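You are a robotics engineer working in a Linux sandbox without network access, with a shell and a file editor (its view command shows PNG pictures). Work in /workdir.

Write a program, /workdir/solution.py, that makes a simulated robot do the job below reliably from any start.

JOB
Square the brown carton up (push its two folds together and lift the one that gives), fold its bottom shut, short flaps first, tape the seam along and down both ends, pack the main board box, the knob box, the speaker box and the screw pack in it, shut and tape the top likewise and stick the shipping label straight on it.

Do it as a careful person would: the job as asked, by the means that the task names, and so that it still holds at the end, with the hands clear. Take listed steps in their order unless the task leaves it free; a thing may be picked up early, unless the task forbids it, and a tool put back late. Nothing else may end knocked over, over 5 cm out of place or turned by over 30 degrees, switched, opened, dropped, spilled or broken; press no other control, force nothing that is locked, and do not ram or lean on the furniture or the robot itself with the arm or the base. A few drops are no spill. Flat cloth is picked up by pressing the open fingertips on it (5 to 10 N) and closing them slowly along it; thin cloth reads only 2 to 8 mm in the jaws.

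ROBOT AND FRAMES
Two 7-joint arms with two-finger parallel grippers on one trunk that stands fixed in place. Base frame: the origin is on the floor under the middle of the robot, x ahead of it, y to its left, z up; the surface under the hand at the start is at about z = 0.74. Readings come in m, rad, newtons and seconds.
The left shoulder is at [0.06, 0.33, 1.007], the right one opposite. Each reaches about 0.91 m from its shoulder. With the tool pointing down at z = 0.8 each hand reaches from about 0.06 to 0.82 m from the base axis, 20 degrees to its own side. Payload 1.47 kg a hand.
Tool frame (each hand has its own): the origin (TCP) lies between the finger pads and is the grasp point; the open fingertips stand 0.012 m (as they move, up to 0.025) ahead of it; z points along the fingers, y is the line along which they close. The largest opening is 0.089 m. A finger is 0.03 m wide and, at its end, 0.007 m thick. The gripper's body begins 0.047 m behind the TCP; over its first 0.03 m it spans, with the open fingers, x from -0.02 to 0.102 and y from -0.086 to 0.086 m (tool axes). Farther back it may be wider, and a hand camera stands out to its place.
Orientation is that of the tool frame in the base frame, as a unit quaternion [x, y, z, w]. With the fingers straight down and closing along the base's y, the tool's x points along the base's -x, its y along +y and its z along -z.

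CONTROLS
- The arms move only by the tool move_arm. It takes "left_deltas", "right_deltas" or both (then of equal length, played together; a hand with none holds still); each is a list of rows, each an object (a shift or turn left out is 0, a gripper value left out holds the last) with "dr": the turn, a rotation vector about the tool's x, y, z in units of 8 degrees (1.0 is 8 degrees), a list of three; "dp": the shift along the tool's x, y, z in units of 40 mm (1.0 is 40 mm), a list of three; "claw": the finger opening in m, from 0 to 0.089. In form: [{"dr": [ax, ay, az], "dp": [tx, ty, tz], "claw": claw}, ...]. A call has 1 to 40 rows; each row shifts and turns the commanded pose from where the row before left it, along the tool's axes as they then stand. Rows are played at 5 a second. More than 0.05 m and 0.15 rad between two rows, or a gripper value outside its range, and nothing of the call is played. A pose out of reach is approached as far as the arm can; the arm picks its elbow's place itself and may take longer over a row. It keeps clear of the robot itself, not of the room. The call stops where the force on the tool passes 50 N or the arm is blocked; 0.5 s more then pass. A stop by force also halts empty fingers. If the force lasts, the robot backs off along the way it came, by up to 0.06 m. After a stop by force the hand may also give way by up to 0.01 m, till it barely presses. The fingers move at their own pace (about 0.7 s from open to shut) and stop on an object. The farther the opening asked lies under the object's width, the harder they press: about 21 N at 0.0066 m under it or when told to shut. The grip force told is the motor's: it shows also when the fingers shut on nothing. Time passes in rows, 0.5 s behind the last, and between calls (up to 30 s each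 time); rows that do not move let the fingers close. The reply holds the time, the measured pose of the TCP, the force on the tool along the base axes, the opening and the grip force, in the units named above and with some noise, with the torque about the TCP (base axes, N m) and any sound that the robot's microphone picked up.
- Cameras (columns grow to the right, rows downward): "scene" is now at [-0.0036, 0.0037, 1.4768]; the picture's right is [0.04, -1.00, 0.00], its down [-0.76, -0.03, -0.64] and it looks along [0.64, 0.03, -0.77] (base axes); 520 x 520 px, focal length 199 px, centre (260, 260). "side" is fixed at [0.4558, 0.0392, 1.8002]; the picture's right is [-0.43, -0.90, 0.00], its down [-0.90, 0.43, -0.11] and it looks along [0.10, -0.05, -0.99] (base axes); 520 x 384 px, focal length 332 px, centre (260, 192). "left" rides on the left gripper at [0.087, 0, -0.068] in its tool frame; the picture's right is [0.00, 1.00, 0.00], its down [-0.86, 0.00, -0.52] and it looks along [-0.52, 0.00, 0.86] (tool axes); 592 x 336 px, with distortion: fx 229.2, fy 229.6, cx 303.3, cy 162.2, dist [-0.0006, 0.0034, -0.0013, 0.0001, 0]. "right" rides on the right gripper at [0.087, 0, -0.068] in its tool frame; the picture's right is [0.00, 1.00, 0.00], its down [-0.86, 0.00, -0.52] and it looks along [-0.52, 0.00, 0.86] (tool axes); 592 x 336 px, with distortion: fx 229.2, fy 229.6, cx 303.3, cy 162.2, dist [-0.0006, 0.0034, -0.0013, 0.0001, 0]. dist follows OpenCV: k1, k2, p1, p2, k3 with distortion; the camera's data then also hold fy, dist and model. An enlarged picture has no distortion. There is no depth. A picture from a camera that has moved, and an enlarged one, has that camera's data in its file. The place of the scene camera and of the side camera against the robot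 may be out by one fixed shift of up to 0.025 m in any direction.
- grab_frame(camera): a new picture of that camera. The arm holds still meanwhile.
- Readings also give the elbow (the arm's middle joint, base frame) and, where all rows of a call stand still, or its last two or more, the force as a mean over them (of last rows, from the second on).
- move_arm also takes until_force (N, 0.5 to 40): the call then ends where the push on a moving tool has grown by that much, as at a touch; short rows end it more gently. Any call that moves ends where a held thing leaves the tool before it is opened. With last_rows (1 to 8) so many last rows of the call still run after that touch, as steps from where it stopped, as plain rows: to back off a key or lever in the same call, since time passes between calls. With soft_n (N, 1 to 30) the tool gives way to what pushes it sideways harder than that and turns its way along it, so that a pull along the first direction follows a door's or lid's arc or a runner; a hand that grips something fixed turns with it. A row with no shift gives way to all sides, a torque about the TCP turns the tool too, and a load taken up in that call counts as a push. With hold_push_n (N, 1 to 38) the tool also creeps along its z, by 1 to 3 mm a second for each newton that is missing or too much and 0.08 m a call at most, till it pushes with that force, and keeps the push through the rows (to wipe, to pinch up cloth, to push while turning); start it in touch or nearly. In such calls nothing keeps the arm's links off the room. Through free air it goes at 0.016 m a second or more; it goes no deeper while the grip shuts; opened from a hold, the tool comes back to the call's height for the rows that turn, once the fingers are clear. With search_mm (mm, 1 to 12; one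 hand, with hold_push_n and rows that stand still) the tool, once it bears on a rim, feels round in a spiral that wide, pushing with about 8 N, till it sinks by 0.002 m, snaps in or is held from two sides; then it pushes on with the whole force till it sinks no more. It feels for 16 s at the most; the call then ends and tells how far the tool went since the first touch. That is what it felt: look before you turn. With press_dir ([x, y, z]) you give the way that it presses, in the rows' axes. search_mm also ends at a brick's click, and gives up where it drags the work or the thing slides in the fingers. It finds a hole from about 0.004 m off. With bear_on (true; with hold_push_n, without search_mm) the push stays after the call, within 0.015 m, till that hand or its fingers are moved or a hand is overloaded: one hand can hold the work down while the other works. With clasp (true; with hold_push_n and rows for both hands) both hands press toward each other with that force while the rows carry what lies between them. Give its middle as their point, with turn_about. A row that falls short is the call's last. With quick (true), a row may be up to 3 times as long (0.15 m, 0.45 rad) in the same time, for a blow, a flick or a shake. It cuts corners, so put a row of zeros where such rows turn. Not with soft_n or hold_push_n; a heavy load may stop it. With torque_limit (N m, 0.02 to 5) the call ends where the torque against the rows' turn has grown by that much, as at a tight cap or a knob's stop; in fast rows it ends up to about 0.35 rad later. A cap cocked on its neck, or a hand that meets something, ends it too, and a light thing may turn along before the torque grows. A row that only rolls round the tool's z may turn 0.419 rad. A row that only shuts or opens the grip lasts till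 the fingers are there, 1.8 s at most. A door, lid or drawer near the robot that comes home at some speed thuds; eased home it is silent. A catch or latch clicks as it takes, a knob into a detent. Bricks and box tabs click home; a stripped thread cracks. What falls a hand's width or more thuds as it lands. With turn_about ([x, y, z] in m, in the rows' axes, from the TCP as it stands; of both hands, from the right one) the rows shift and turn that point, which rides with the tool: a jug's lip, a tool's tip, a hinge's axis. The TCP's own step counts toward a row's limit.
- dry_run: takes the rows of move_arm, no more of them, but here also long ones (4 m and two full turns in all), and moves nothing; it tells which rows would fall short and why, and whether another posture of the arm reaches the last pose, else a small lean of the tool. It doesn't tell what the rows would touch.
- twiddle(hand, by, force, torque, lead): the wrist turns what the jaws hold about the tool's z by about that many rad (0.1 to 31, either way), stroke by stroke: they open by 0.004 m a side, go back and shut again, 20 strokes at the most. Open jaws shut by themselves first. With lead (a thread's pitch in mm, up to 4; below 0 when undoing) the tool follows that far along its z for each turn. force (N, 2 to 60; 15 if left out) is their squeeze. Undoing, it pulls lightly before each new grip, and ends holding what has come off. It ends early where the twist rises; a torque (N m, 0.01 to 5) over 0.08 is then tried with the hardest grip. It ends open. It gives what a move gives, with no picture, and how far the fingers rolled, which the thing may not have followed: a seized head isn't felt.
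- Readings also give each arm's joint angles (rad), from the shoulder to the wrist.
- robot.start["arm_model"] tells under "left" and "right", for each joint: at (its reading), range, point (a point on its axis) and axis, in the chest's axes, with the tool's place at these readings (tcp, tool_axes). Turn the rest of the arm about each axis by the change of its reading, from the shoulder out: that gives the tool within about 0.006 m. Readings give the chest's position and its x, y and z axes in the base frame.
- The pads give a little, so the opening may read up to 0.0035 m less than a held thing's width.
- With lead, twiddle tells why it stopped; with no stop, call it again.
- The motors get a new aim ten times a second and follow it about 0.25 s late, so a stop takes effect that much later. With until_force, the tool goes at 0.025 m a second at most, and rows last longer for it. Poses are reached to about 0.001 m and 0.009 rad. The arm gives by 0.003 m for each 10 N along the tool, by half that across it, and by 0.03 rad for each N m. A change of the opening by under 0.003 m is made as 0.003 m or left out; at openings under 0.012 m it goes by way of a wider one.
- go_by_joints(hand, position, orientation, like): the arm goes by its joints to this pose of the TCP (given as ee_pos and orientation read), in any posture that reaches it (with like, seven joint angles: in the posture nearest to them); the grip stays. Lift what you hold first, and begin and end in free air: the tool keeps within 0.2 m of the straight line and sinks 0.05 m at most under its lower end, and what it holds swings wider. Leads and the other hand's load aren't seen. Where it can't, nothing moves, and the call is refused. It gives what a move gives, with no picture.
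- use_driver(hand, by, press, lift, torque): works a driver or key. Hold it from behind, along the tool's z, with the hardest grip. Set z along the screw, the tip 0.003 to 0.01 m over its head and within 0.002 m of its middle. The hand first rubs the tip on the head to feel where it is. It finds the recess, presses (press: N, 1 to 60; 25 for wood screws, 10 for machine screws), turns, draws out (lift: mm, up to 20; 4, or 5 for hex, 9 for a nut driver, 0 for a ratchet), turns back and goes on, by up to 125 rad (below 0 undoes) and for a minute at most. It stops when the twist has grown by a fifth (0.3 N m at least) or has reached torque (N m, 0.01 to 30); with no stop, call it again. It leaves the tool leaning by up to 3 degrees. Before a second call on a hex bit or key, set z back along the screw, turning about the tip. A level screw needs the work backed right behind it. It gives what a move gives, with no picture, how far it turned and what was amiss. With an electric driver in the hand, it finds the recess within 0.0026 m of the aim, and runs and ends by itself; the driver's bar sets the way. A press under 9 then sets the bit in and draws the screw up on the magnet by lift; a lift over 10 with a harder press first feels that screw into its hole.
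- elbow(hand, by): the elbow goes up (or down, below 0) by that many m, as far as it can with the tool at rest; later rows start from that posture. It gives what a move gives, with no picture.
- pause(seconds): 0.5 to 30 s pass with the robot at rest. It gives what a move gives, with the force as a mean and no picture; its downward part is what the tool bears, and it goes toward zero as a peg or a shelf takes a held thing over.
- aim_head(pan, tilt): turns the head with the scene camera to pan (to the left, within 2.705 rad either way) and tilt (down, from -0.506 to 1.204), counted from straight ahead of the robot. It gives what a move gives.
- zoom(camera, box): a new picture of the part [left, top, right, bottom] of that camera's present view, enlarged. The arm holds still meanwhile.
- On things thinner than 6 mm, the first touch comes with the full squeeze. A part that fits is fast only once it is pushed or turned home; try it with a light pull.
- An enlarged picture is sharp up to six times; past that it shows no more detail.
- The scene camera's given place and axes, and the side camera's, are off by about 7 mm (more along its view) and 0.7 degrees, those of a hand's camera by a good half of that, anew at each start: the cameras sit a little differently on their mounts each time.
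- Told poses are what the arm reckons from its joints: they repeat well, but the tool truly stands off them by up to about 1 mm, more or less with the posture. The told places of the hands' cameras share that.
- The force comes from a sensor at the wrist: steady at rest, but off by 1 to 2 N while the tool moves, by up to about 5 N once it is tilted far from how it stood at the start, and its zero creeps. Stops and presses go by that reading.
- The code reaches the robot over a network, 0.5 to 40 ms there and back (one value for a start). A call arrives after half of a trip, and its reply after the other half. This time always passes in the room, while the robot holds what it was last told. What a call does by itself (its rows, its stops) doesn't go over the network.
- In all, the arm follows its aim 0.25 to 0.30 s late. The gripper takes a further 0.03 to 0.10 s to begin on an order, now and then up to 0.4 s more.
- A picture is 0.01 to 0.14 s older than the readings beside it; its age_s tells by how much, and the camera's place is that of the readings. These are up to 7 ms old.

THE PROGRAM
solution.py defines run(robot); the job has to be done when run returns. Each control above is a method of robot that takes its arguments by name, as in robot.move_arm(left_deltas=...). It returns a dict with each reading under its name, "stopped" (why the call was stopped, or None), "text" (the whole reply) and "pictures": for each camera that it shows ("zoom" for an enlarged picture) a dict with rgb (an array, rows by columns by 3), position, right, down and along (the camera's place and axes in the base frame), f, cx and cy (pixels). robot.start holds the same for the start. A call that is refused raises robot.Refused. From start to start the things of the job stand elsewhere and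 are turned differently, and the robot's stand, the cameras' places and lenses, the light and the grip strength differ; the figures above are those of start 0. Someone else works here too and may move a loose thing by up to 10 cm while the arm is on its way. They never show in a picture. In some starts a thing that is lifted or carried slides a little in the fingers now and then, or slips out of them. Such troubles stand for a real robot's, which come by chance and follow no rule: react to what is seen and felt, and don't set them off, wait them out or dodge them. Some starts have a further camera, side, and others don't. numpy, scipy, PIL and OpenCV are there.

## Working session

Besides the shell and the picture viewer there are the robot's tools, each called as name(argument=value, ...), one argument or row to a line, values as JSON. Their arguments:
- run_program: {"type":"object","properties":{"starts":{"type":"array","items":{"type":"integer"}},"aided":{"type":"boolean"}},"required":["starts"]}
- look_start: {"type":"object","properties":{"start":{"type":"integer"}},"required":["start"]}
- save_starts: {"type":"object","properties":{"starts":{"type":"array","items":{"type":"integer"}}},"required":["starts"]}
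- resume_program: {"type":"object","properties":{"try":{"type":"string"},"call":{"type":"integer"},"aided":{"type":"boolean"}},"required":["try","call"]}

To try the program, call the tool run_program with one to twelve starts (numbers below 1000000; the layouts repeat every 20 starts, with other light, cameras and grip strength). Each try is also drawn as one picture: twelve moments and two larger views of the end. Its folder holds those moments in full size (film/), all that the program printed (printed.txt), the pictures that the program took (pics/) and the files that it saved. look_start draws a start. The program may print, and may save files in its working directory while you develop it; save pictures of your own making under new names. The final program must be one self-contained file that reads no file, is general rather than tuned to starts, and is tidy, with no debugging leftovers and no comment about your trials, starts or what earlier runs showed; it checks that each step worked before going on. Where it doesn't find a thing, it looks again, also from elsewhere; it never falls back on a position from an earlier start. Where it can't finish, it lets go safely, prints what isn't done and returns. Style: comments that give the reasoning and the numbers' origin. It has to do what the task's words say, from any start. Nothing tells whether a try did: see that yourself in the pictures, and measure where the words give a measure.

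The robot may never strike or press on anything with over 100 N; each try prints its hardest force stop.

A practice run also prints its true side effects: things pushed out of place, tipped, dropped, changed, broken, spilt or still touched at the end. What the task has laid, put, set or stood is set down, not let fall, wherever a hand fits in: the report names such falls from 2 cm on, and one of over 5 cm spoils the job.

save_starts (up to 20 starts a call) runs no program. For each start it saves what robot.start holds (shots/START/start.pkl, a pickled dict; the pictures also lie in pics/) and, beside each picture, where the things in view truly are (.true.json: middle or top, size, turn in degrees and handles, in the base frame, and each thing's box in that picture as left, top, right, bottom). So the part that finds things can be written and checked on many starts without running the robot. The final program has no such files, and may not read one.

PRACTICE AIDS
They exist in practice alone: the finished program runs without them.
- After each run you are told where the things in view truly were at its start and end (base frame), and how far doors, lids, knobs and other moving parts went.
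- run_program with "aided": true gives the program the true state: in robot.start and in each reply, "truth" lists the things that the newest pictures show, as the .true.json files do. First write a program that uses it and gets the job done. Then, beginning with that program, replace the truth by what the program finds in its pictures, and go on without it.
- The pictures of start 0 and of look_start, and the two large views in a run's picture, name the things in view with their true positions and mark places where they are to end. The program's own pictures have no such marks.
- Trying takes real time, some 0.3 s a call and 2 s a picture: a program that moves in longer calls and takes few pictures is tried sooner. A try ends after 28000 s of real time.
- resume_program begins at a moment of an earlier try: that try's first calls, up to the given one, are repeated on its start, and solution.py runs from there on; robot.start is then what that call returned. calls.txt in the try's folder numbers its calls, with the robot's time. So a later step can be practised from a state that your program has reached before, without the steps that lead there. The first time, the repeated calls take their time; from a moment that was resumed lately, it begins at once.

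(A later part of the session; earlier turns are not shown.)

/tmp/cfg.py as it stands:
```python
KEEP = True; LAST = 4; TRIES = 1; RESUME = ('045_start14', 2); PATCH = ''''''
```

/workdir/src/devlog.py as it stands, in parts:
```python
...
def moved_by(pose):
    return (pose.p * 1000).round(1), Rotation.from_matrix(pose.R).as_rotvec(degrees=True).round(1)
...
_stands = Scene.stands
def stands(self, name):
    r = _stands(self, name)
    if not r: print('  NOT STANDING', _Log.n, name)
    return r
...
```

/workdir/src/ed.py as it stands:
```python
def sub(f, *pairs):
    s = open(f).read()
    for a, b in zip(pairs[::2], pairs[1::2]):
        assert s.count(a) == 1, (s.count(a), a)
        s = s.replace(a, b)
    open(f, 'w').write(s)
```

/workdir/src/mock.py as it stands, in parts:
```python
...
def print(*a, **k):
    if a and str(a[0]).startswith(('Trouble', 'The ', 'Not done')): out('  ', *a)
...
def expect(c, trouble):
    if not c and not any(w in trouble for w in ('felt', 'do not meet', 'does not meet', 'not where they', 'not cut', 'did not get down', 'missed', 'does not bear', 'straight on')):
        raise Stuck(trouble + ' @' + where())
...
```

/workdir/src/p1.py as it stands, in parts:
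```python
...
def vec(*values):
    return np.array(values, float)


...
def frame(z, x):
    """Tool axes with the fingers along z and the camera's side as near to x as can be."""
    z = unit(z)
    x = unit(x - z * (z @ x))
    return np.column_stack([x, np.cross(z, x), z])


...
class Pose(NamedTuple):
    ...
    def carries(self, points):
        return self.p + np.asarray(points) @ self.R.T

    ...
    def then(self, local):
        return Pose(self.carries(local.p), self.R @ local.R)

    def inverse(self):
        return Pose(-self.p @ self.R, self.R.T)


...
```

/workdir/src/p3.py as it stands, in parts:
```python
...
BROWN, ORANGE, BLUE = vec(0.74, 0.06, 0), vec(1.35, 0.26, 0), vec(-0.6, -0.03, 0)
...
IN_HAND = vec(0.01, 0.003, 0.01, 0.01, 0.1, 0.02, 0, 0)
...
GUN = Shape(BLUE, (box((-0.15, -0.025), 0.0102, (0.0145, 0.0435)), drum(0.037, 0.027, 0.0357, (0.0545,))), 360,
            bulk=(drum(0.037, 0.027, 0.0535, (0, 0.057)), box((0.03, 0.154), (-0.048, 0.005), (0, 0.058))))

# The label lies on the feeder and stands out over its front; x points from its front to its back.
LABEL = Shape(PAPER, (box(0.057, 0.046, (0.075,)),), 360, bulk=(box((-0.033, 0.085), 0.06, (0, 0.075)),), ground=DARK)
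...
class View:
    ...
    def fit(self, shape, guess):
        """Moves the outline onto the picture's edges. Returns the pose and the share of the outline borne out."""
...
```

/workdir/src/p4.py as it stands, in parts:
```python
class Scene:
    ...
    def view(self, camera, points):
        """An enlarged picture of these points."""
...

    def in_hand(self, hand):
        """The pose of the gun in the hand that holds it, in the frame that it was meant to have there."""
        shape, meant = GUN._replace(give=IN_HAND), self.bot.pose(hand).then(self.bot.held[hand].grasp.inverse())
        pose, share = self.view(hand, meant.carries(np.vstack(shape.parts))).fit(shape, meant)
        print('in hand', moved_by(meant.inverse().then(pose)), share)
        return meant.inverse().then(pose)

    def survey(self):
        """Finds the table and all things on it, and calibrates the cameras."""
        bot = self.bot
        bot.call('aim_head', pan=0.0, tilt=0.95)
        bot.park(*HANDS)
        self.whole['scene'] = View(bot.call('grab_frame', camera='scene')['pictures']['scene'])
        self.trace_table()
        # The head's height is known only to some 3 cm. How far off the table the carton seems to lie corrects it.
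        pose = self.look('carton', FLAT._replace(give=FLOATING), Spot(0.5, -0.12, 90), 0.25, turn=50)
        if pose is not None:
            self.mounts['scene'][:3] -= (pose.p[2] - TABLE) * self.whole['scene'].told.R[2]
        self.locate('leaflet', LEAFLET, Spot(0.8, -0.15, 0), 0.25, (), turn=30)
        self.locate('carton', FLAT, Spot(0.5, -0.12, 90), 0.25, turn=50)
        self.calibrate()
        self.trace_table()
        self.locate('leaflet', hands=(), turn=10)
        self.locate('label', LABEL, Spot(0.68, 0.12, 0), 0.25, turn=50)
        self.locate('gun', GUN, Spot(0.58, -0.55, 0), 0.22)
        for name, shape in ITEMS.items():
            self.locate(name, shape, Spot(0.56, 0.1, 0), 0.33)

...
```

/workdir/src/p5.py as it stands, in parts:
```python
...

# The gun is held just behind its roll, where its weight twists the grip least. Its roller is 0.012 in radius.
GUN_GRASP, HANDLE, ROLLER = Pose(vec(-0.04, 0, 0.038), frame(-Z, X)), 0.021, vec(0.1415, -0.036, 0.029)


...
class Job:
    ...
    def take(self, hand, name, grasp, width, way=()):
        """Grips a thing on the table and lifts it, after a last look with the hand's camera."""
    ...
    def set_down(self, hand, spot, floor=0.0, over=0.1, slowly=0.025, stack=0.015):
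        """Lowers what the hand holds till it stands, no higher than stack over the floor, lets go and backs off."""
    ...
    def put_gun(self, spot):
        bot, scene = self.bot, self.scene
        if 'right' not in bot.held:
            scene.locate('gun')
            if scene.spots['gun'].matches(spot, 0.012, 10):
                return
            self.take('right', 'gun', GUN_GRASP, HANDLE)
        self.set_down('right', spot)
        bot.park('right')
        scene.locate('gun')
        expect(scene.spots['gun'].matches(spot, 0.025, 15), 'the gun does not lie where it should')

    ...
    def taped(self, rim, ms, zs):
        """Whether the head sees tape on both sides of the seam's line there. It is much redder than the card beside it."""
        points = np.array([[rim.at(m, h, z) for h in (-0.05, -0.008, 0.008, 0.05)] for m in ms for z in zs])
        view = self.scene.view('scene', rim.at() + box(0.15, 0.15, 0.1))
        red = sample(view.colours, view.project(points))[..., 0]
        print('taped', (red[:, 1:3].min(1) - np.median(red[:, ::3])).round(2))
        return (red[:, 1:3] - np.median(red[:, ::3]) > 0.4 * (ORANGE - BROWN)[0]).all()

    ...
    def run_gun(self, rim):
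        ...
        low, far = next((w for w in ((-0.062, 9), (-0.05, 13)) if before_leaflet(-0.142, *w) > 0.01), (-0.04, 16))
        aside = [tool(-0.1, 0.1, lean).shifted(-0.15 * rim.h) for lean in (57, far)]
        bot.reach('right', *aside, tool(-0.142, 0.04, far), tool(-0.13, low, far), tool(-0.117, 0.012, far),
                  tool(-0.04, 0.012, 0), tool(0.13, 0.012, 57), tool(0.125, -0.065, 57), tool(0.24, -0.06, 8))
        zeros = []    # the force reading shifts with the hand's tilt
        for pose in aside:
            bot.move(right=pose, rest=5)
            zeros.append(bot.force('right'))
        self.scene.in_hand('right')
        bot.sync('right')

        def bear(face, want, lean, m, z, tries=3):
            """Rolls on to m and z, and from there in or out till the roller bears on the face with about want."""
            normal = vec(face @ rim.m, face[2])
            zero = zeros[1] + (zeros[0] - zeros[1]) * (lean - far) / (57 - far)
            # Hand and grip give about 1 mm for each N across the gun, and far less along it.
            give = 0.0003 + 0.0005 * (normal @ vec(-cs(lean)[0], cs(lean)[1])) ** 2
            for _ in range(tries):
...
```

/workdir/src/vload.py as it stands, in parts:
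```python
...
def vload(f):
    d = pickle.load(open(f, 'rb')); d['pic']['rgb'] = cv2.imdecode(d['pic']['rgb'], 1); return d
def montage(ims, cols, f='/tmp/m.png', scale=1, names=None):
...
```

```bash
cd /workdir/src; cat dv.sh mk.sh dx.sh devlog.py; cat sh.py; cat ed.py; ls
```

```text
#!/bin/bash
# dv.sh LAST TRIES [rundir step [patch]]  -> dev build
cd /workdir/src
if [ -n "$3" ]; then R="('$3', $4)"; grep "^#$4 " ../runs/$3/log.txt; else R=None; fi
echo "KEEP = True; LAST = $1; TRIES = $2; RESUME = $R; PATCH = '''$5'''" > /tmp/cfg.py
cat p1.py p2.py p3.py p4.py p5.py devlog.py /tmp/cfg.py x2.py > ../solution.py
python3 -c "import ast;ast.parse(open('/workdir/solution.py').read())"
#!/bin/bash
cd /workdir/src; cat "$@" > /workdir/solution.py; python3 -m pyflakes /workdir/solution.py 2>/dev/null | grep -v redefinition
#!/bin/bash
cd /workdir/src; cat p1.py p2.py p3.py p4.py p5.py devlog.py x2.py $1 > ../solution.py
python3 -c "import ast;ast.parse(open('/workdir/solution.py').read())"

# ---- dev only
import builtins, pickle, os, time, traceback
np.set_printoptions(precision=4, suppress=True, linewidth=220)
class _Log:
    f = None; n = 0; pics = 0; truth = {}; keep = False; last = None
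def print(*a, **k):
    if _Log.f is None: _Log.f = open('log.txt', 'w')
    builtins.print(*a, **k, file=_Log.f, flush=True)
def truth(r):
    return {t['name']: t for t in r.get('truth') or []}
def moved_by(pose):
    return (pose.p * 1000).round(1), Rotation.from_matrix(pose.R).as_rotvec(degrees=True).round(1)
def state(T):
    c = T.get('brown carton')
    s = ' '.join('%s=%s' % (''.join(w[0] for w in n.split()[2:]), t['now']) for n, t in sorted(T.items()) if 'now' in t)
    return '%s %s' % (c and (c['centre'], c['yaw'], c['tilt']), s)
_call = Bot.call
def call(self, control, **a):
    _Log.n += 1
    try:
        r = _call(self, control, **a)
    except self.robot.Refused as e:
        print('   REFUSED', _Log.n, control, str(e)[:200]); raise
    _Log.last = r
    if control not in ('zoom', 'grab_frame'):
        keep = ('_ee_pos', '_contact_force', '_mean force', '_torque', '_gripper_', '_joint angles')
        fr = '/'.join(f.name for f in traceback.extract_stack()[-6:-1] if f.name not in ('play', '<genexpr>', 'call'))
        with open('replies.txt', 'a') as f:
            f.write('%d t=%.1f %s %s %s\n' % (_Log.n, r['clock'], fr, {k: v for k, v in a.items() if 'deltas' not in k and k not in ('position', 'orientation', 'like', 'press_dir')}, r['stopped'] or ''))
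            for h in HANDS:
                if h + '_deltas' in a or a.get('hand') == h or control == 'pause':
                    f.write('    %s aim %s ' % (h, self.aim[h].p.round(4).tolist()) + ' '.join('%s=%s' % (k[1:6], r[h + k + ('width' if k == '_gripper_' else '')]) for k in keep if h + k + ('width' if k == '_gripper_' else '') in r) + ' g=%s\n' % r[h + '_gripper_force'])
            for l in r['text'].split('\n'):
                if l.startswith('heard'): f.write('    ' + l[:100] + '\n')
    if truth(r):
        _Log.truth = truth(r)
        for h, hold in self.held.items():
            key = {'gun': 'blue tape gun', 'label': 'shipping label'}.get(hold.name, hold.name); t = _Log.truth.get(key)
            if t:
                m = self.pose(h).then(hold.grasp.inverse()); c = m.inverse().carries(t['centre'])
                print('    held', _Log.n, hold.name, (c * 1000).round(1), 'tilt', t.get('tilt'), '%.0f' % math.degrees(math.acos(np.clip(m.R[2, 2], -1, 1))), 'yaw %.0f' % wrapped(t['yaw'] - spot_of(m).yaw, 90))
    extra = [l[:130] for l in r['text'].split('\n') if not l.startswith(('left_', 'right_', 'chest', 'head ', 'clock', 'stops so far', 'left joints', 'right joints')) and 'rip' not in l[:12] and 'as much as was asked' not in l]
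    if extra and control not in ('zoom', 'grab_frame'): print('   !! call', _Log.n, control, extra)
    if control == 'go_by_joints': print('   joints', _Log.n, a['hand'], np.round(a['like'], 1), 't=%.0f' % r['clock'])
    if control == 'zoom':
        _Log.pics += 1
        if _Log.keep:
            pic = r['pictures']['zoom']; d = {'truth': r.get('truth'), 'camera': a['camera'], 'pic': dict(pic)}; d['pic']['rgb'] = cv2.imencode('.png', pic['rgb'])[1]
            pickle.dump(d, open('v%03d.pkl' % _Log.n, 'wb'))
    return r
Bot.call = call
def tspot(T, n, shape):
    key = {'gun': 'blue tape gun', 'label': 'shipping label', 'carton': 'brown carton'}.get(n, n)
    if key not in T: return None
    t = T[key]; c = t['centre']
    if n == 'carton':
        if shape.size[2] > 0.05 and shape is not TUBE and 'brown carton inside' in T: c = T['brown carton inside']['top']
        return Spot(c[0], c[1], t['yaw'] + 180)
    if n == 'gun': return Spot(*(vec(*c) - 0.017 * heading(t['yaw'] + 90))[:2], t['yaw'])
    if n == 'leaflet': return Spot(*(vec(*c) - 0.0965 * heading(t['yaw'] + 90))[:2], t['yaw'] + 90)
    return Spot(c[0], c[1], t['yaw'] + 90)
_search = View.search
def search(self, *a, **k):
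    r = _search(self, *a, **k); _Log.share = r[1]; return r
View.search = search
_look = Scene.look
def look(self, name, shape, around, radius, camera='scene', *a, **k):
    pose = _look(self, name, shape, around, radius, camera, *a, **k)
    s = tspot(_Log.truth, name, shape); e = ''
    if s and pose is not None:
        d = pose.p - s.pose.p; e = 'err %.1f %.1f %.1f' % (d[0] * 1000, d[1] * 1000, wrapped(spot_of(pose).yaw - s.yaw, shape.period))
    print('  look', _Log.n, name, camera, 'NONE' if pose is None else np.round(self.spots[name], 3), '%.2f' % _Log.share, e, state(_Log.truth) if name == 'carton' else '')
    return pose
Scene.look = look
_stands = Scene.stands
def stands(self, name):
    r = _stands(self, name)
    if not r: print('  NOT STANDING', _Log.n, name)
    return r
Scene.stands = stands
_calibrate = calibrate
def calibrate(*a):
    r = _calibrate(*a); print('  calibrate', r[0] and np.array(list(r[0].values())).round(4).tolist(), r[2]); return r
# sh.py run cols scale n n n ... : montage of saved zooms
import sys
from vload import *
run = glob.glob('/workdir/runs/%s*' % sys.argv[1])[0]
ns = [int(a) for a in sys.argv[4:]]
montage([vload('%s/v%03d.pkl' % (run, n))['pic']['rgb'] for n in ns], int(sys.argv[2]), scale=float(sys.argv[3]), names=ns)
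def sub(f, *pairs):
    s = open(f).read()
    for a, b in zip(pairs[::2], pairs[1::2]):
        assert s.count(a) == 1, (s.count(a), a)
        s = s.replace(a, b)
    open(f, 'w').write(s)
c1.py
c2.py
devlog.py
dv.sh
dx.sh
ed.py
k5.py
k6.py
layouts.pkl
mk.sh
mock.py
p1.py
p2.py
p2_v2.py
p3.py
p4.py
p5.py
p5_v1.py
p5_v2.py
p6.py
sh.py
t1.py
t2.py
v1.py
v10.py
v2.py
v3.py
v4.py
v5.py
v6.py
v7.py
v8.py
v9.py
vload.py
x1.py
x2.py
x3.py
```

```bash
cd /workdir/src; python3 - <<'E'
from ed import sub
sub('devlog.py', "def stands(self, name):\n    r = _stands(self, name)", "def stands(self, name, *a):\n    r = _stands(self, name, *a)")
E
cat x2.py; for s in 1 2 5 6 8 12 13; do echo == $s; grep -B2 -E "^taped" ../runs/045_start$s/log.txt | tail -3 | cut -c1-200; done
```

```text
# ---- dev tail: state is pickled before every step; RESUME = (run dir, step number)
import types, sys, io
_m = types.ModuleType('sol'); _m.__dict__.update(globals()); sys.modules['sol'] = _m
for _c in (Pose, Spot, Solid, Shape, Rim, Arm, Bot, View, Scene, Job, Edges, Hold): _c.__module__ = 'sol'
def _known(robot): return dict(robot=robot, FLAT=FLAT, TUBE=TUBE, GUN=GUN, LABEL=LABEL, LEAFLET=LEAFLET, **ITEMS)
def save_job(job, f):
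    known = {id(v): k for k, v in _known(job.bot.robot).items()}
    for v in job.scene.whole.values(): v.colours = None
    job.bot.last = {k: v for k, v in job.bot.last.items() if k != 'pictures'}
    p = pickle.Pickler(open(f, 'wb')); p.persistent_id = lambda o: known.get(id(o)); p.dump((job, _Log.n, _Log.truth))
def load_job(robot, f):
    u = pickle.Unpickler(open(f, 'rb')); u.persistent_load = lambda k: _known(robot)[k]
    old, _Log.n, _Log.truth = u.load()
    return old
def run(robot):
    _Log.keep = KEEP; first = 0
    if RESUME:
        first = RESUME[1]; job = load_job(robot, '/workdir/runs/%s/job%02d.pkl' % RESUME)
        exec(PATCH)
    else:
        job = Job(robot)
    steps = job.steps()
    try:
        for done, (what, step) in list(enumerate(steps))[first:LAST]:
            save_job(job, 'job%02d.pkl' % done)
            print('#%d %s: call %d t=%.0f cpu=%.0f' % (done, what, _Log.n, job.bot.last['clock'], time.process_time()))
            for _ in range(TRIES):
                try:
                    step(); break
                except (Stuck, robot.Refused) as trouble:
                    fr = [f for f in traceback.extract_tb(sys.exc_info()[2])]
                    print('TROUBLE call', _Log.n, trouble, '/'.join(f.name for f in fr))
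                    if TRIES > 1: job.let_go(keep=('label',))
            else:
                print('GAVE UP'); break
        else:
            save_job(job, 'job%02d.pkl' % (done + 1))
    except Exception:
        print(traceback.format_exc())
    print('END call %d t=%.0f cpu=%.0f' % (_Log.n, job.bot.last['clock'], time.process_time()), state(_Log.truth))
== 1
   !! call 273 move_arm ['stopped in row 4 (left hand): the held thing left the tool; the commanded pose is now the measured one']
  look 276 carton scene [  0.525  -0.169 179.894] 0.85 err -1.6 -0.4 -0.1 ([0.527, -0.261, 0.79], 180.0, 90) bbf=90.0 btf=-0.5 bw=90.4 fbf=90.1 ftf=1.0 ltf=0.1 lw=89.6 rtf=0.3 rw=89.6
taped [0.66 0.67]
== 2
squeeze -0.005 7.774560625756242
  look 241 carton scene [  0.493  -0.166 181.11 ] 0.85 err -4.7 0.6 0.1 ([0.499, -0.259, 0.79], -179.0, 90) bbf=90.1 btf=0.1 bw=91.5 fbf=90.1 ftf=1.0 ltf=-0.0 lw=88.5 rtf=0.0 rw=88.5
taped [0.7  0.74]
== 5
   !! call 275 move_arm ['stopped in row 4 (right hand): the held thing left the tool; the commanded pose is now the measured one']
  look 278 carton scene [  0.502  -0.205 176.595] 0.97 err -3.7 0.8 -1.4 ([0.503, -0.297, 0.79], 178.0, 90) bbf=90.0 btf=0.8 bw=91.8 fbf=90.1 ftf=1.5 ltf=-0.0 lw=88.2 rtf=0.0 rw=88.2
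taped [0.3  0.34]
== 6
   !! call 288 move_arm ['stopped in row 4 (left hand): the held thing left the tool; the commanded pose is now the measured one']
  look 291 carton scene [  0.503  -0.171 177.855] 0.87 err -3.8 0.8 -1.1 ([0.505, -0.264, 0.79], 179.0, 90) bbf=90.1 btf=-0.0 bw=91.5 fbf=90.1 ftf=0.8 ltf=0.3 lw=88.5 rtf=0.4 rw=88.5
taped [0.52 0.57]
== 8
squeeze -0.005 7.7980395766381525
  look 230 carton scene [  0.493  -0.167 180.759] 0.88 err -3.1 -0.9 0.8 ([0.496, -0.258, 0.79], -180.0, 90) bbf=90.1 btf=-0.0 bw=90.5 fbf=90.1 ftf=1.1 ltf=-0.0 lw=89.5 rtf=0.0 rw=89.5
taped [0.28 0.33]
== 12
squeeze -0.005 7.53313079496911
  look 231 carton scene [  0.499  -0.203 179.693] 0.99 err -2.7 -0.3 -0.3 ([0.502, -0.295, 0.79], 180.0, 90) bbf=90.1 btf=-0.2 bw=91.1 fbf=90.1 ftf=1.2 ltf=-0.0 lw=88.9 rtf=-0.0
taped [0.31 0.33]
== 13
squeeze -0.005 7.843989236682974
  look 265 carton scene [  0.497  -0.195 180.145] 0.90 err -3.6 0.7 0.1 ([0.5, -0.288, 0.79], 180.0, 90) bbf=90.1 btf=-0.1 bw=91.0 fbf=90.1 ftf=0.6 ltf=-0.0 rtf=0.0
taped [0.28 0.41]
```

```bash
cd /workdir/src; cat vload.py; python3 - <<'E'
from vload import *
L=[(1,277),(2,242),(5,279),(6,292),(8,231),(12,232),(13,266)]
montage([vload('/workdir/runs/045_start%d/v%03d.pkl'%(s,n))['pic']['rgb'] for s,n in L],4,scale=0.8,names=[s for s,n in L])
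E
```

```text
import pickle, glob, cv2, numpy as np
def vload(f):
    d = pickle.load(open(f, 'rb')); d['pic']['rgb'] = cv2.imdecode(d['pic']['rgb'], 1); return d
def montage(ims, cols, f='/tmp/m.png', scale=1, names=None):
    ims = [cv2.resize(i, None, fx=scale, fy=scale, interpolation=cv2.INTER_AREA if scale < 1 else cv2.INTER_CUBIC) if scale != 1 else i.copy() for i in ims]
    w = max(i.shape[1] for i in ims); h = max(i.shape[0] for i in ims)
    M = np.zeros((h * ((len(ims) + cols - 1) // cols), w * cols, 3), np.uint8)
    for k, i in enumerate(ims):
        if i.ndim == 2: i = np.dstack([i] * 3)
        i = np.ascontiguousarray(i)
        if names: cv2.putText(i, str(names[k]), (3, 12), 0, 0.45, (255, 255, 0))
        M[k // cols * h:k // cols * h + i.shape[0], k % cols * w:k % cols * w + i.shape[1]] = i
    cv2.imwrite(f, M[..., ::-1])
```

View /tmp/m.png

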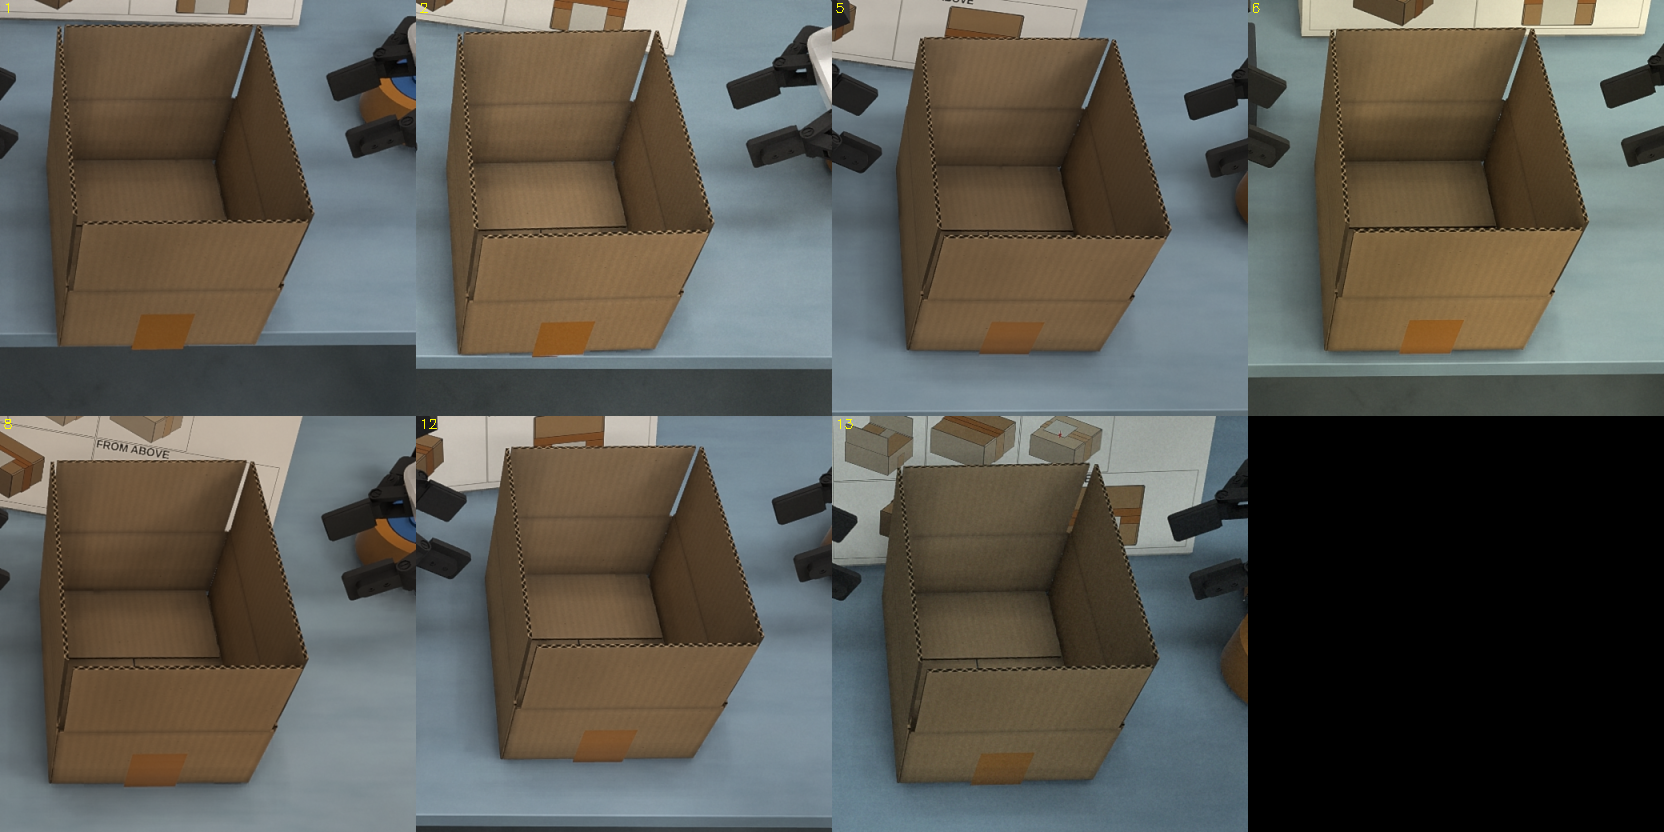

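```bash
cd /workdir/src; grep -h "^in hand" ../runs/045_*/log.txt; python3 - <<'E'
from ed import sub
sub('p5.py', "> 0.4 * (ORANGE - BROWN)[0]).all()", "> 0.25 * (ORANGE - BROWN)[0]).all()",
 '''It is much redder than the card beside it."""''', '''It is redder than the card, even in glare."""''',
 "        self.scene.in_hand('right')\n", "        expect(not self.scene.gun_has_slid(), 'the gun has slid in the fingers')\n",
 """            self.take('right', 'gun', GUN_GRASP, HANDLE)
        self.set_down('right', spot)""", """            self.take('right', 'gun', GUN_GRASP, HANDLE)
        scene.gun_has_slid()
        self.set_down('right', spot)""")
s=open('p4.py').read()
a=s.index("    def in_hand(self, hand):"); b=s.index("    def survey(self):")
s=s[:a]+'''    def gun_has_slid(self):
        """Looks at the gun in the right hand. If its nose is off by more than the fit's error, notes how it lies now."""
        hold, hand = self.bot.held['right'], self.bot.pose('right')
        meant = hand.then(hold.grasp.inverse())
        pose, share = self.view('right', meant.carries(np.vstack(GUN.parts))).fit(GUN._replace(give=IN_HAND), meant)
        print('in hand', moved_by(meant.inverse().then(pose)), share, np.linalg.norm(pose.carries(ROLLER) - meant.carries(ROLLER)))
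        slid = share > 0.5 and np.linalg.norm(pose.carries(ROLLER) - meant.carries(ROLLER)) > 0.01
        if slid:
            self.bot.held['right'] = hold._replace(grasp=pose.inverse().then(hand))
        return slid

'''+s[b:]
open('p4.py','w').write(s)
sub('p5.py', """# The gun is held just behind its roll, where its weight twists the grip least. Its roller is 0.012 in radius.
GUN_GRASP, HANDLE, ROLLER = Pose(vec(-0.04, 0, 0.038), frame(-Z, X)), 0.021, vec(0.1415, -0.036, 0.029)
""", """# The gun is held just behind its roll, where its weight twists the grip least.
GUN_GRASP, HANDLE = Pose(vec(-0.04, 0, 0.038), frame(-Z, X)), 0.021
""")
sub('p3.py', """(-0.048, 0.005), (0, 0.058))))
""", """(-0.048, 0.005), (0, 0.058))))
ROLLER = vec(0.1415, -0.036, 0.029)    # the middle of its roller, which is 0.012 in radius
""")
E
grep -n "squeeze" mock.py; sed -n 1,200p mock.py | head -150
```

```text
in hand (array([-0.2,  0.7,  1.6]), array([-0. ,  1.4, -0. ])) 0.8089887640449438
in hand (array([1.9, 0.4, 3.1]), array([-0. ,  0.5, -0.2])) 0.7660818713450293
in hand (array([ 2.6, -0.9, -1.2]), array([ 0.2, -1.7, -0.2])) 0.7371428571428571
in hand (array([1.2, 0.9, 1.2]), array([ 0.6, -0.8,  0.1])) 0.7485380116959064
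in hand (array([ 1.5, -0.7,  1.4]), array([ 0.1, -0.3, -1.5])) 0.7803468208092486
in hand (array([ 0.8, -0.5,  3.1]), array([ 0.3,  0.7, -0.8])) 0.8128342245989305
in hand (array([ 2.9, -0.3,  1.3]), array([-0.1, -0.7,  0.2])) 0.7701149425287356
109:def squeeze(self, across):
112:Job.squeeze = squeeze
# dry run of the job with a kinematic robot and a scene that always confirms the program's expectation
import sys, pickle, time, traceback, builtins
for f in 'p1 p2 p3 p4 p5 p6'.split(): exec(compile(open(f + '.py').read(), f + '.py', 'exec'))
np.set_printoptions(precision=3, suppress=True, linewidth=200)
L = pickle.load(open('layouts.pkl', 'rb'))
EDGE = [.43, .43, .38, .26, .42, .32, .38, .43, .32, .32, .32, .33, .32, .2, .43, .22, .31, .37, .37, .32]
VERBOSE = '-v' in sys.argv
def out(*a): builtins.print(*a, flush=True)
def print(*a, **k):
    if a and str(a[0]).startswith(('Trouble', 'The ', 'Not done')): out('  ', *a)
def where():
    fr = [f for f in traceback.extract_stack() if f.filename == 'p5.py']
    return '/'.join('%s:%d' % (f.name, f.lineno) for f in fr if f.name != '<lambda>')
def expect(c, trouble):
    if not c and not any(w in trouble for w in ('felt', 'do not meet', 'does not meet', 'not where they', 'not cut', 'did not get down', 'missed', 'does not bear', 'straight on')):
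        raise Stuck(trouble + ' @' + where())
class Fake:
    class Refused(Exception): pass
    def __init__(s, n):
        s.start = pickle.load(open('../shots/%d/start.pkl' % n, 'rb')); b = Bot(s); s.arms = b.arms
        s.q = {h: b.joints(h) for h in HANDS}; s.cmd = {h: s.fk(h) for h in HANDS}; s.w = {h: 0.089 for h in HANDS}; s.t = 0; s.calls = 0
        for h in HANDS:
            s.start[h + '_ee_pos'] = s.cmd[h].p; s.start[h + '_orientation'] = Rotation.from_matrix(s.cmd[h].R).as_quat()
        s.notes = {}; s.job = None; s.jumps = 0
    def fk(s, h):
        p, R, _, _ = s.arms[h].forward(s.q[h]); return Pose(p[0], R[0])
    def reply(s, text=''):
        s.calls += 1
        r = {'stopped': None, 'text': text, 'clock': s.t}
        for h in HANDS:
            p = s.fk(h)
            r.update({h + '_ee_pos': p.p, h + '_orientation': Rotation.from_matrix(p.R).as_quat(), h + '_contact_force': [0, 0, 0],
                      h + '_gripper_width': s.w[h], h + '_joint angles': s.q[h][0]})
        return r
    def note(s, kind, v):
        k = (kind, where().split(':')[0] if not VERBOSE else where())
        if k not in s.notes or v < s.notes[k][0]: s.notes[k] = (v, where())
    def watch(s):
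        links = {h: s.arms[h].links(s.q[h])[0] for h in HANDS}
        g = np.linalg.norm(links['left'][:, None] - links['right'], axis=2).min()
        if g < 0.135: s.note('arm-arm', g)
        b = s.job.bot
        for h in HANDS:
            a = s.arms[h]; m = np.minimum(s.q[h] - a.low, a.high - s.q[h]).min()
            if m < 0.08: s.note('limit ' + h, m)
            pts = s.fk(h).carries(hand_outline(s.w[h]))
            for name, sol in b.solids.items():
                if name == 'carton': continue
                d = min(x.distance(pts).min() for x in sol)
                if d < 0.004 and not any(w in where() for w in ('take', 'set_down')) and not (name == 'label' and 'peel' in where()): s.note('hand %s %s' % (h, name), d)
                if h in b.held and b.held[h].name != name:
                    d = min(x.distance(s.fk(h).then(b.held[h].grasp.inverse()).carries(b.held[h].corners)).min() for x in sol)
                    if d < 0.004: s.note('load %s %s' % (h, name), d)
            for name, sol in b.solids.items():
                d = clearance(links[h][:-2], sol).min()
                if d < 0.06 and not (name == "carton" and d > 0.025): s.note('links %s %s' % (h, name), d)
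            if pts[:, 2].min() < TABLE - 0.001 and 'set_down' not in where() and 'square' not in where(): s.note('table ' + h, pts[:, 2].min() - TABLE)
        d = np.linalg.norm(s.fk('left').carries(b.outline('left'))[:, None] - s.fk('right').carries(b.outline('right')), axis=2).min()
        if d < 0.02: s.note('hand-hand', d)
    def move_arm(s, until_force=None, hold_push_n=None, bear_on=None, press_dir=None, **D):
        D = {k[:-7]: v for k, v in D.items()}
        assert len({len(v) for v in D.values()}) == 1 and 1 <= len(next(iter(D.values()))) <= 40
        for i in range(len(next(iter(D.values())))):
            for h, rows in D.items():
                r = rows[i]; dp = np.array(r['dp']) * 0.04; dr = np.array(r['dr']) * math.radians(8)
                assert np.linalg.norm(dp) <= 0.05 and np.linalg.norm(dr) <= 0.15, (dp, dr)
                s.cmd[h] = s.cmd[h].then(Pose(dp, Rotation.from_rotvec(dr).as_matrix()))
                if 'claw' in r:
                    assert 0 <= r['claw'] <= 0.089
                    s.w[h] = r['claw']
                    fr = sys._getframe()
                    while fr and fr.f_code.co_name != 'take': fr = fr.f_back
                    if fr and r['claw'] == 0: s.w[h] = fr.f_locals['width']
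                for _ in range(4):
                    s.q[h], e, _ = s.arms[h].step(s.q[h], s.cmd[h]); s.q[h] = np.clip(s.q[h], s.arms[h].low, s.arms[h].high)
                if e[0] > 0.004:
                    s.cmd[h] = s.fk(h); return s.reply(h + ' hand out of reach @' + where())
            s.t += 0.2; s.watch()
        s.t += 0.5
        return s.reply('heard: snap')
    def go_by_joints(s, hand, position, orientation, like):
        q0 = s.q[hand]; s.jumps += 1
        if VERBOSE: out('    joints', hand, np.round(like, 1), where())
        for t in np.linspace(0, 1, 12): s.q[hand] = q0 + (np.array([like]) - q0) * t; s.watch()
        s.cmd[hand] = Pose(vec(*position), Rotation.from_quat(orientation).as_matrix())
        for _ in range(3): s.q[hand], e, _ = s.arms[hand].step(s.q[hand], s.cmd[hand])
        s.t += 4; return s.reply()
    def pause(s, seconds): s.t += seconds; return s.reply()
    def aim_head(s, **k): return s.reply()
def survey(self):
    n = self.bot.robot.n; l = L[n]; e = EDGE[n]; self.bot.park(*HANDS)
    self.table = np.float32([[e, -0.75], [e + 0.7, -0.75], [e + 0.7, 0.45], [e, 0.45]]).reshape(-1, 1, 2)
    self.note('carton', FLAT, Spot(*l['carton'])); self.note('gun', GUN, Spot(*l['gun'])); self.note('label', LABEL, Spot(*l['shipping label']))
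    self.note('leaflet', LEAFLET, Spot(e + 0.465, -0.25, 0))
    for k in ITEMS: self.note(k, ITEMS[k], Spot(*l[k]))
    spot = self.spots['carton']
    for hand in HANDS:
        for lean, x, back, height in ((31, -1, 0.1, 0.24), (0, 1, 0.08, 0.27)):
            pose = spot.pose.then(Pose(vec(-0.09 + SIDE[hand] * 0.05, back, height), leaning(Y, lean, x * Y))); self.bot.reach(hand, pose.shifted(self.bot.arms[hand].pull(pose.p, 0.64)))
        self.bot.park(hand)
def look(self, name, shape, around, radius, camera='scene', turn=180):
    return self.note(name, shape, around).pose
Scene.look = look
Scene.survey = survey; Scene.look = look; Scene.stands = lambda s, n, *a: not (n == 'label' and s.bot.held); Scene.view = lambda *a: None; Scene.in_hand = lambda *a: None
Job.taped = lambda *a: True; moved_by = lambda p: 0; Scene.view_of = lambda *a: type('V', (), {'fit': lambda s, sh, p: (p, 1)})()
def contains(self, name): self.scene.overlook('left', self.scene.spots['carton'], 0.38); return True
Job.contains = contains
_n = [0]
def squeeze(self, across):
    if sys._getframe(1).f_code.co_name != 'push_folds': return 0
    return 14 if 'bite' not in sys._getframe(1).f_locals and 'zero' in sys._getframe(1).f_locals else 0
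Job.squeeze = squeeze
_init = Job.__init__
def init(self, robot): _init(self, robot); robot.job = self
Job.__init__ = init
_plan = Bot.plan
_reach = Bot.reach
def reach(self, hand, *path):
    try: _reach(self, hand, *path)
    except Stuck as e: raise Stuck(str(e) + ' @' + where())
    other = HANDS[hand == 'left']
    st = self.arms[hand].strain(self.joints(hand), subdivided(list(path)), self.obstacles(), self.arms[other].links(self.joints(other))[0])[0]
    if st > 2.5: self.robot.note('strain ' + hand, -st)
Bot.reach = reach
_aside = Job.move_aside
def aside(self, name):
    a = self.scene.spots[name]; _aside(self, name); out('   aside', name, np.round(a, 2), '->', np.round(self.scene.spots[name], 2))
Job.move_aside = aside
for n in [int(a) for a in sys.argv[1:] if a[0] != '-']:
    t0 = time.time(); r = Fake(n); r.n = n; out('== layout', n)
    try: run(r)
    except Exception: out(traceback.format_exc()[-900:])
    for (k, _), (v, w) in r.notes.items(): out('   %s %.3f %s' % (k, v, w))
    out('   sim %.0f s, %d calls, %d jumps, cpu %.0f' % (r.t, r.calls, r.jumps, time.time() - t0))
```

```bash
cd /workdir/src; sed -i 's/meant.carries(ROLLER)) > 0.01$/meant.carries(ROLLER)) > 0.008/' p4.py; sed -i 's/Scene.in_hand = lambda \*a: None/Scene.gun_has_slid = lambda *a: False/' mock.py; sed -i "s/return 14 if 'bite' not in sys._getframe(1).f_locals and 'zero' in sys._getframe(1).f_locals else 0/return 14 if 'zero' in sys._getframe(1).f_locals else 0/" mock.py; (OMP_NUM_THREADS=1 python3 mock.py 0 > /tmp/m0.txt & OMP_NUM_THREADS=1 python3 mock.py 9 > /tmp/m9.txt; wait); cat /tmp/m0.txt /tmp/m9.txt; ./dv.sh 30 3
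```

```text
== layout 0
   aside screw pack [ 0.81 -0.06 62.  ] -> [  0.56   0.16 180.  ]
   The carton is packed, taped and labelled.
   hand-hand 0.016 fold_last_flap:514
   strain right -2.749 tape:535/run_gun:574
   hand-hand 0.018 tape:535/run_gun:607/bear:590
   sim 1078 s, 498 calls, 25 jumps, cpu 67
== layout 9
   The carton is packed, taped and labelled.
   hand-hand 0.016 fold_last_flap:514
   strain right -2.738 tape:535/run_gun:574
   hand-hand 0.018 tape:535/run_gun:607/bear:590
   sim 1050 s, 485 calls, 24 jumps, cpu 53
```

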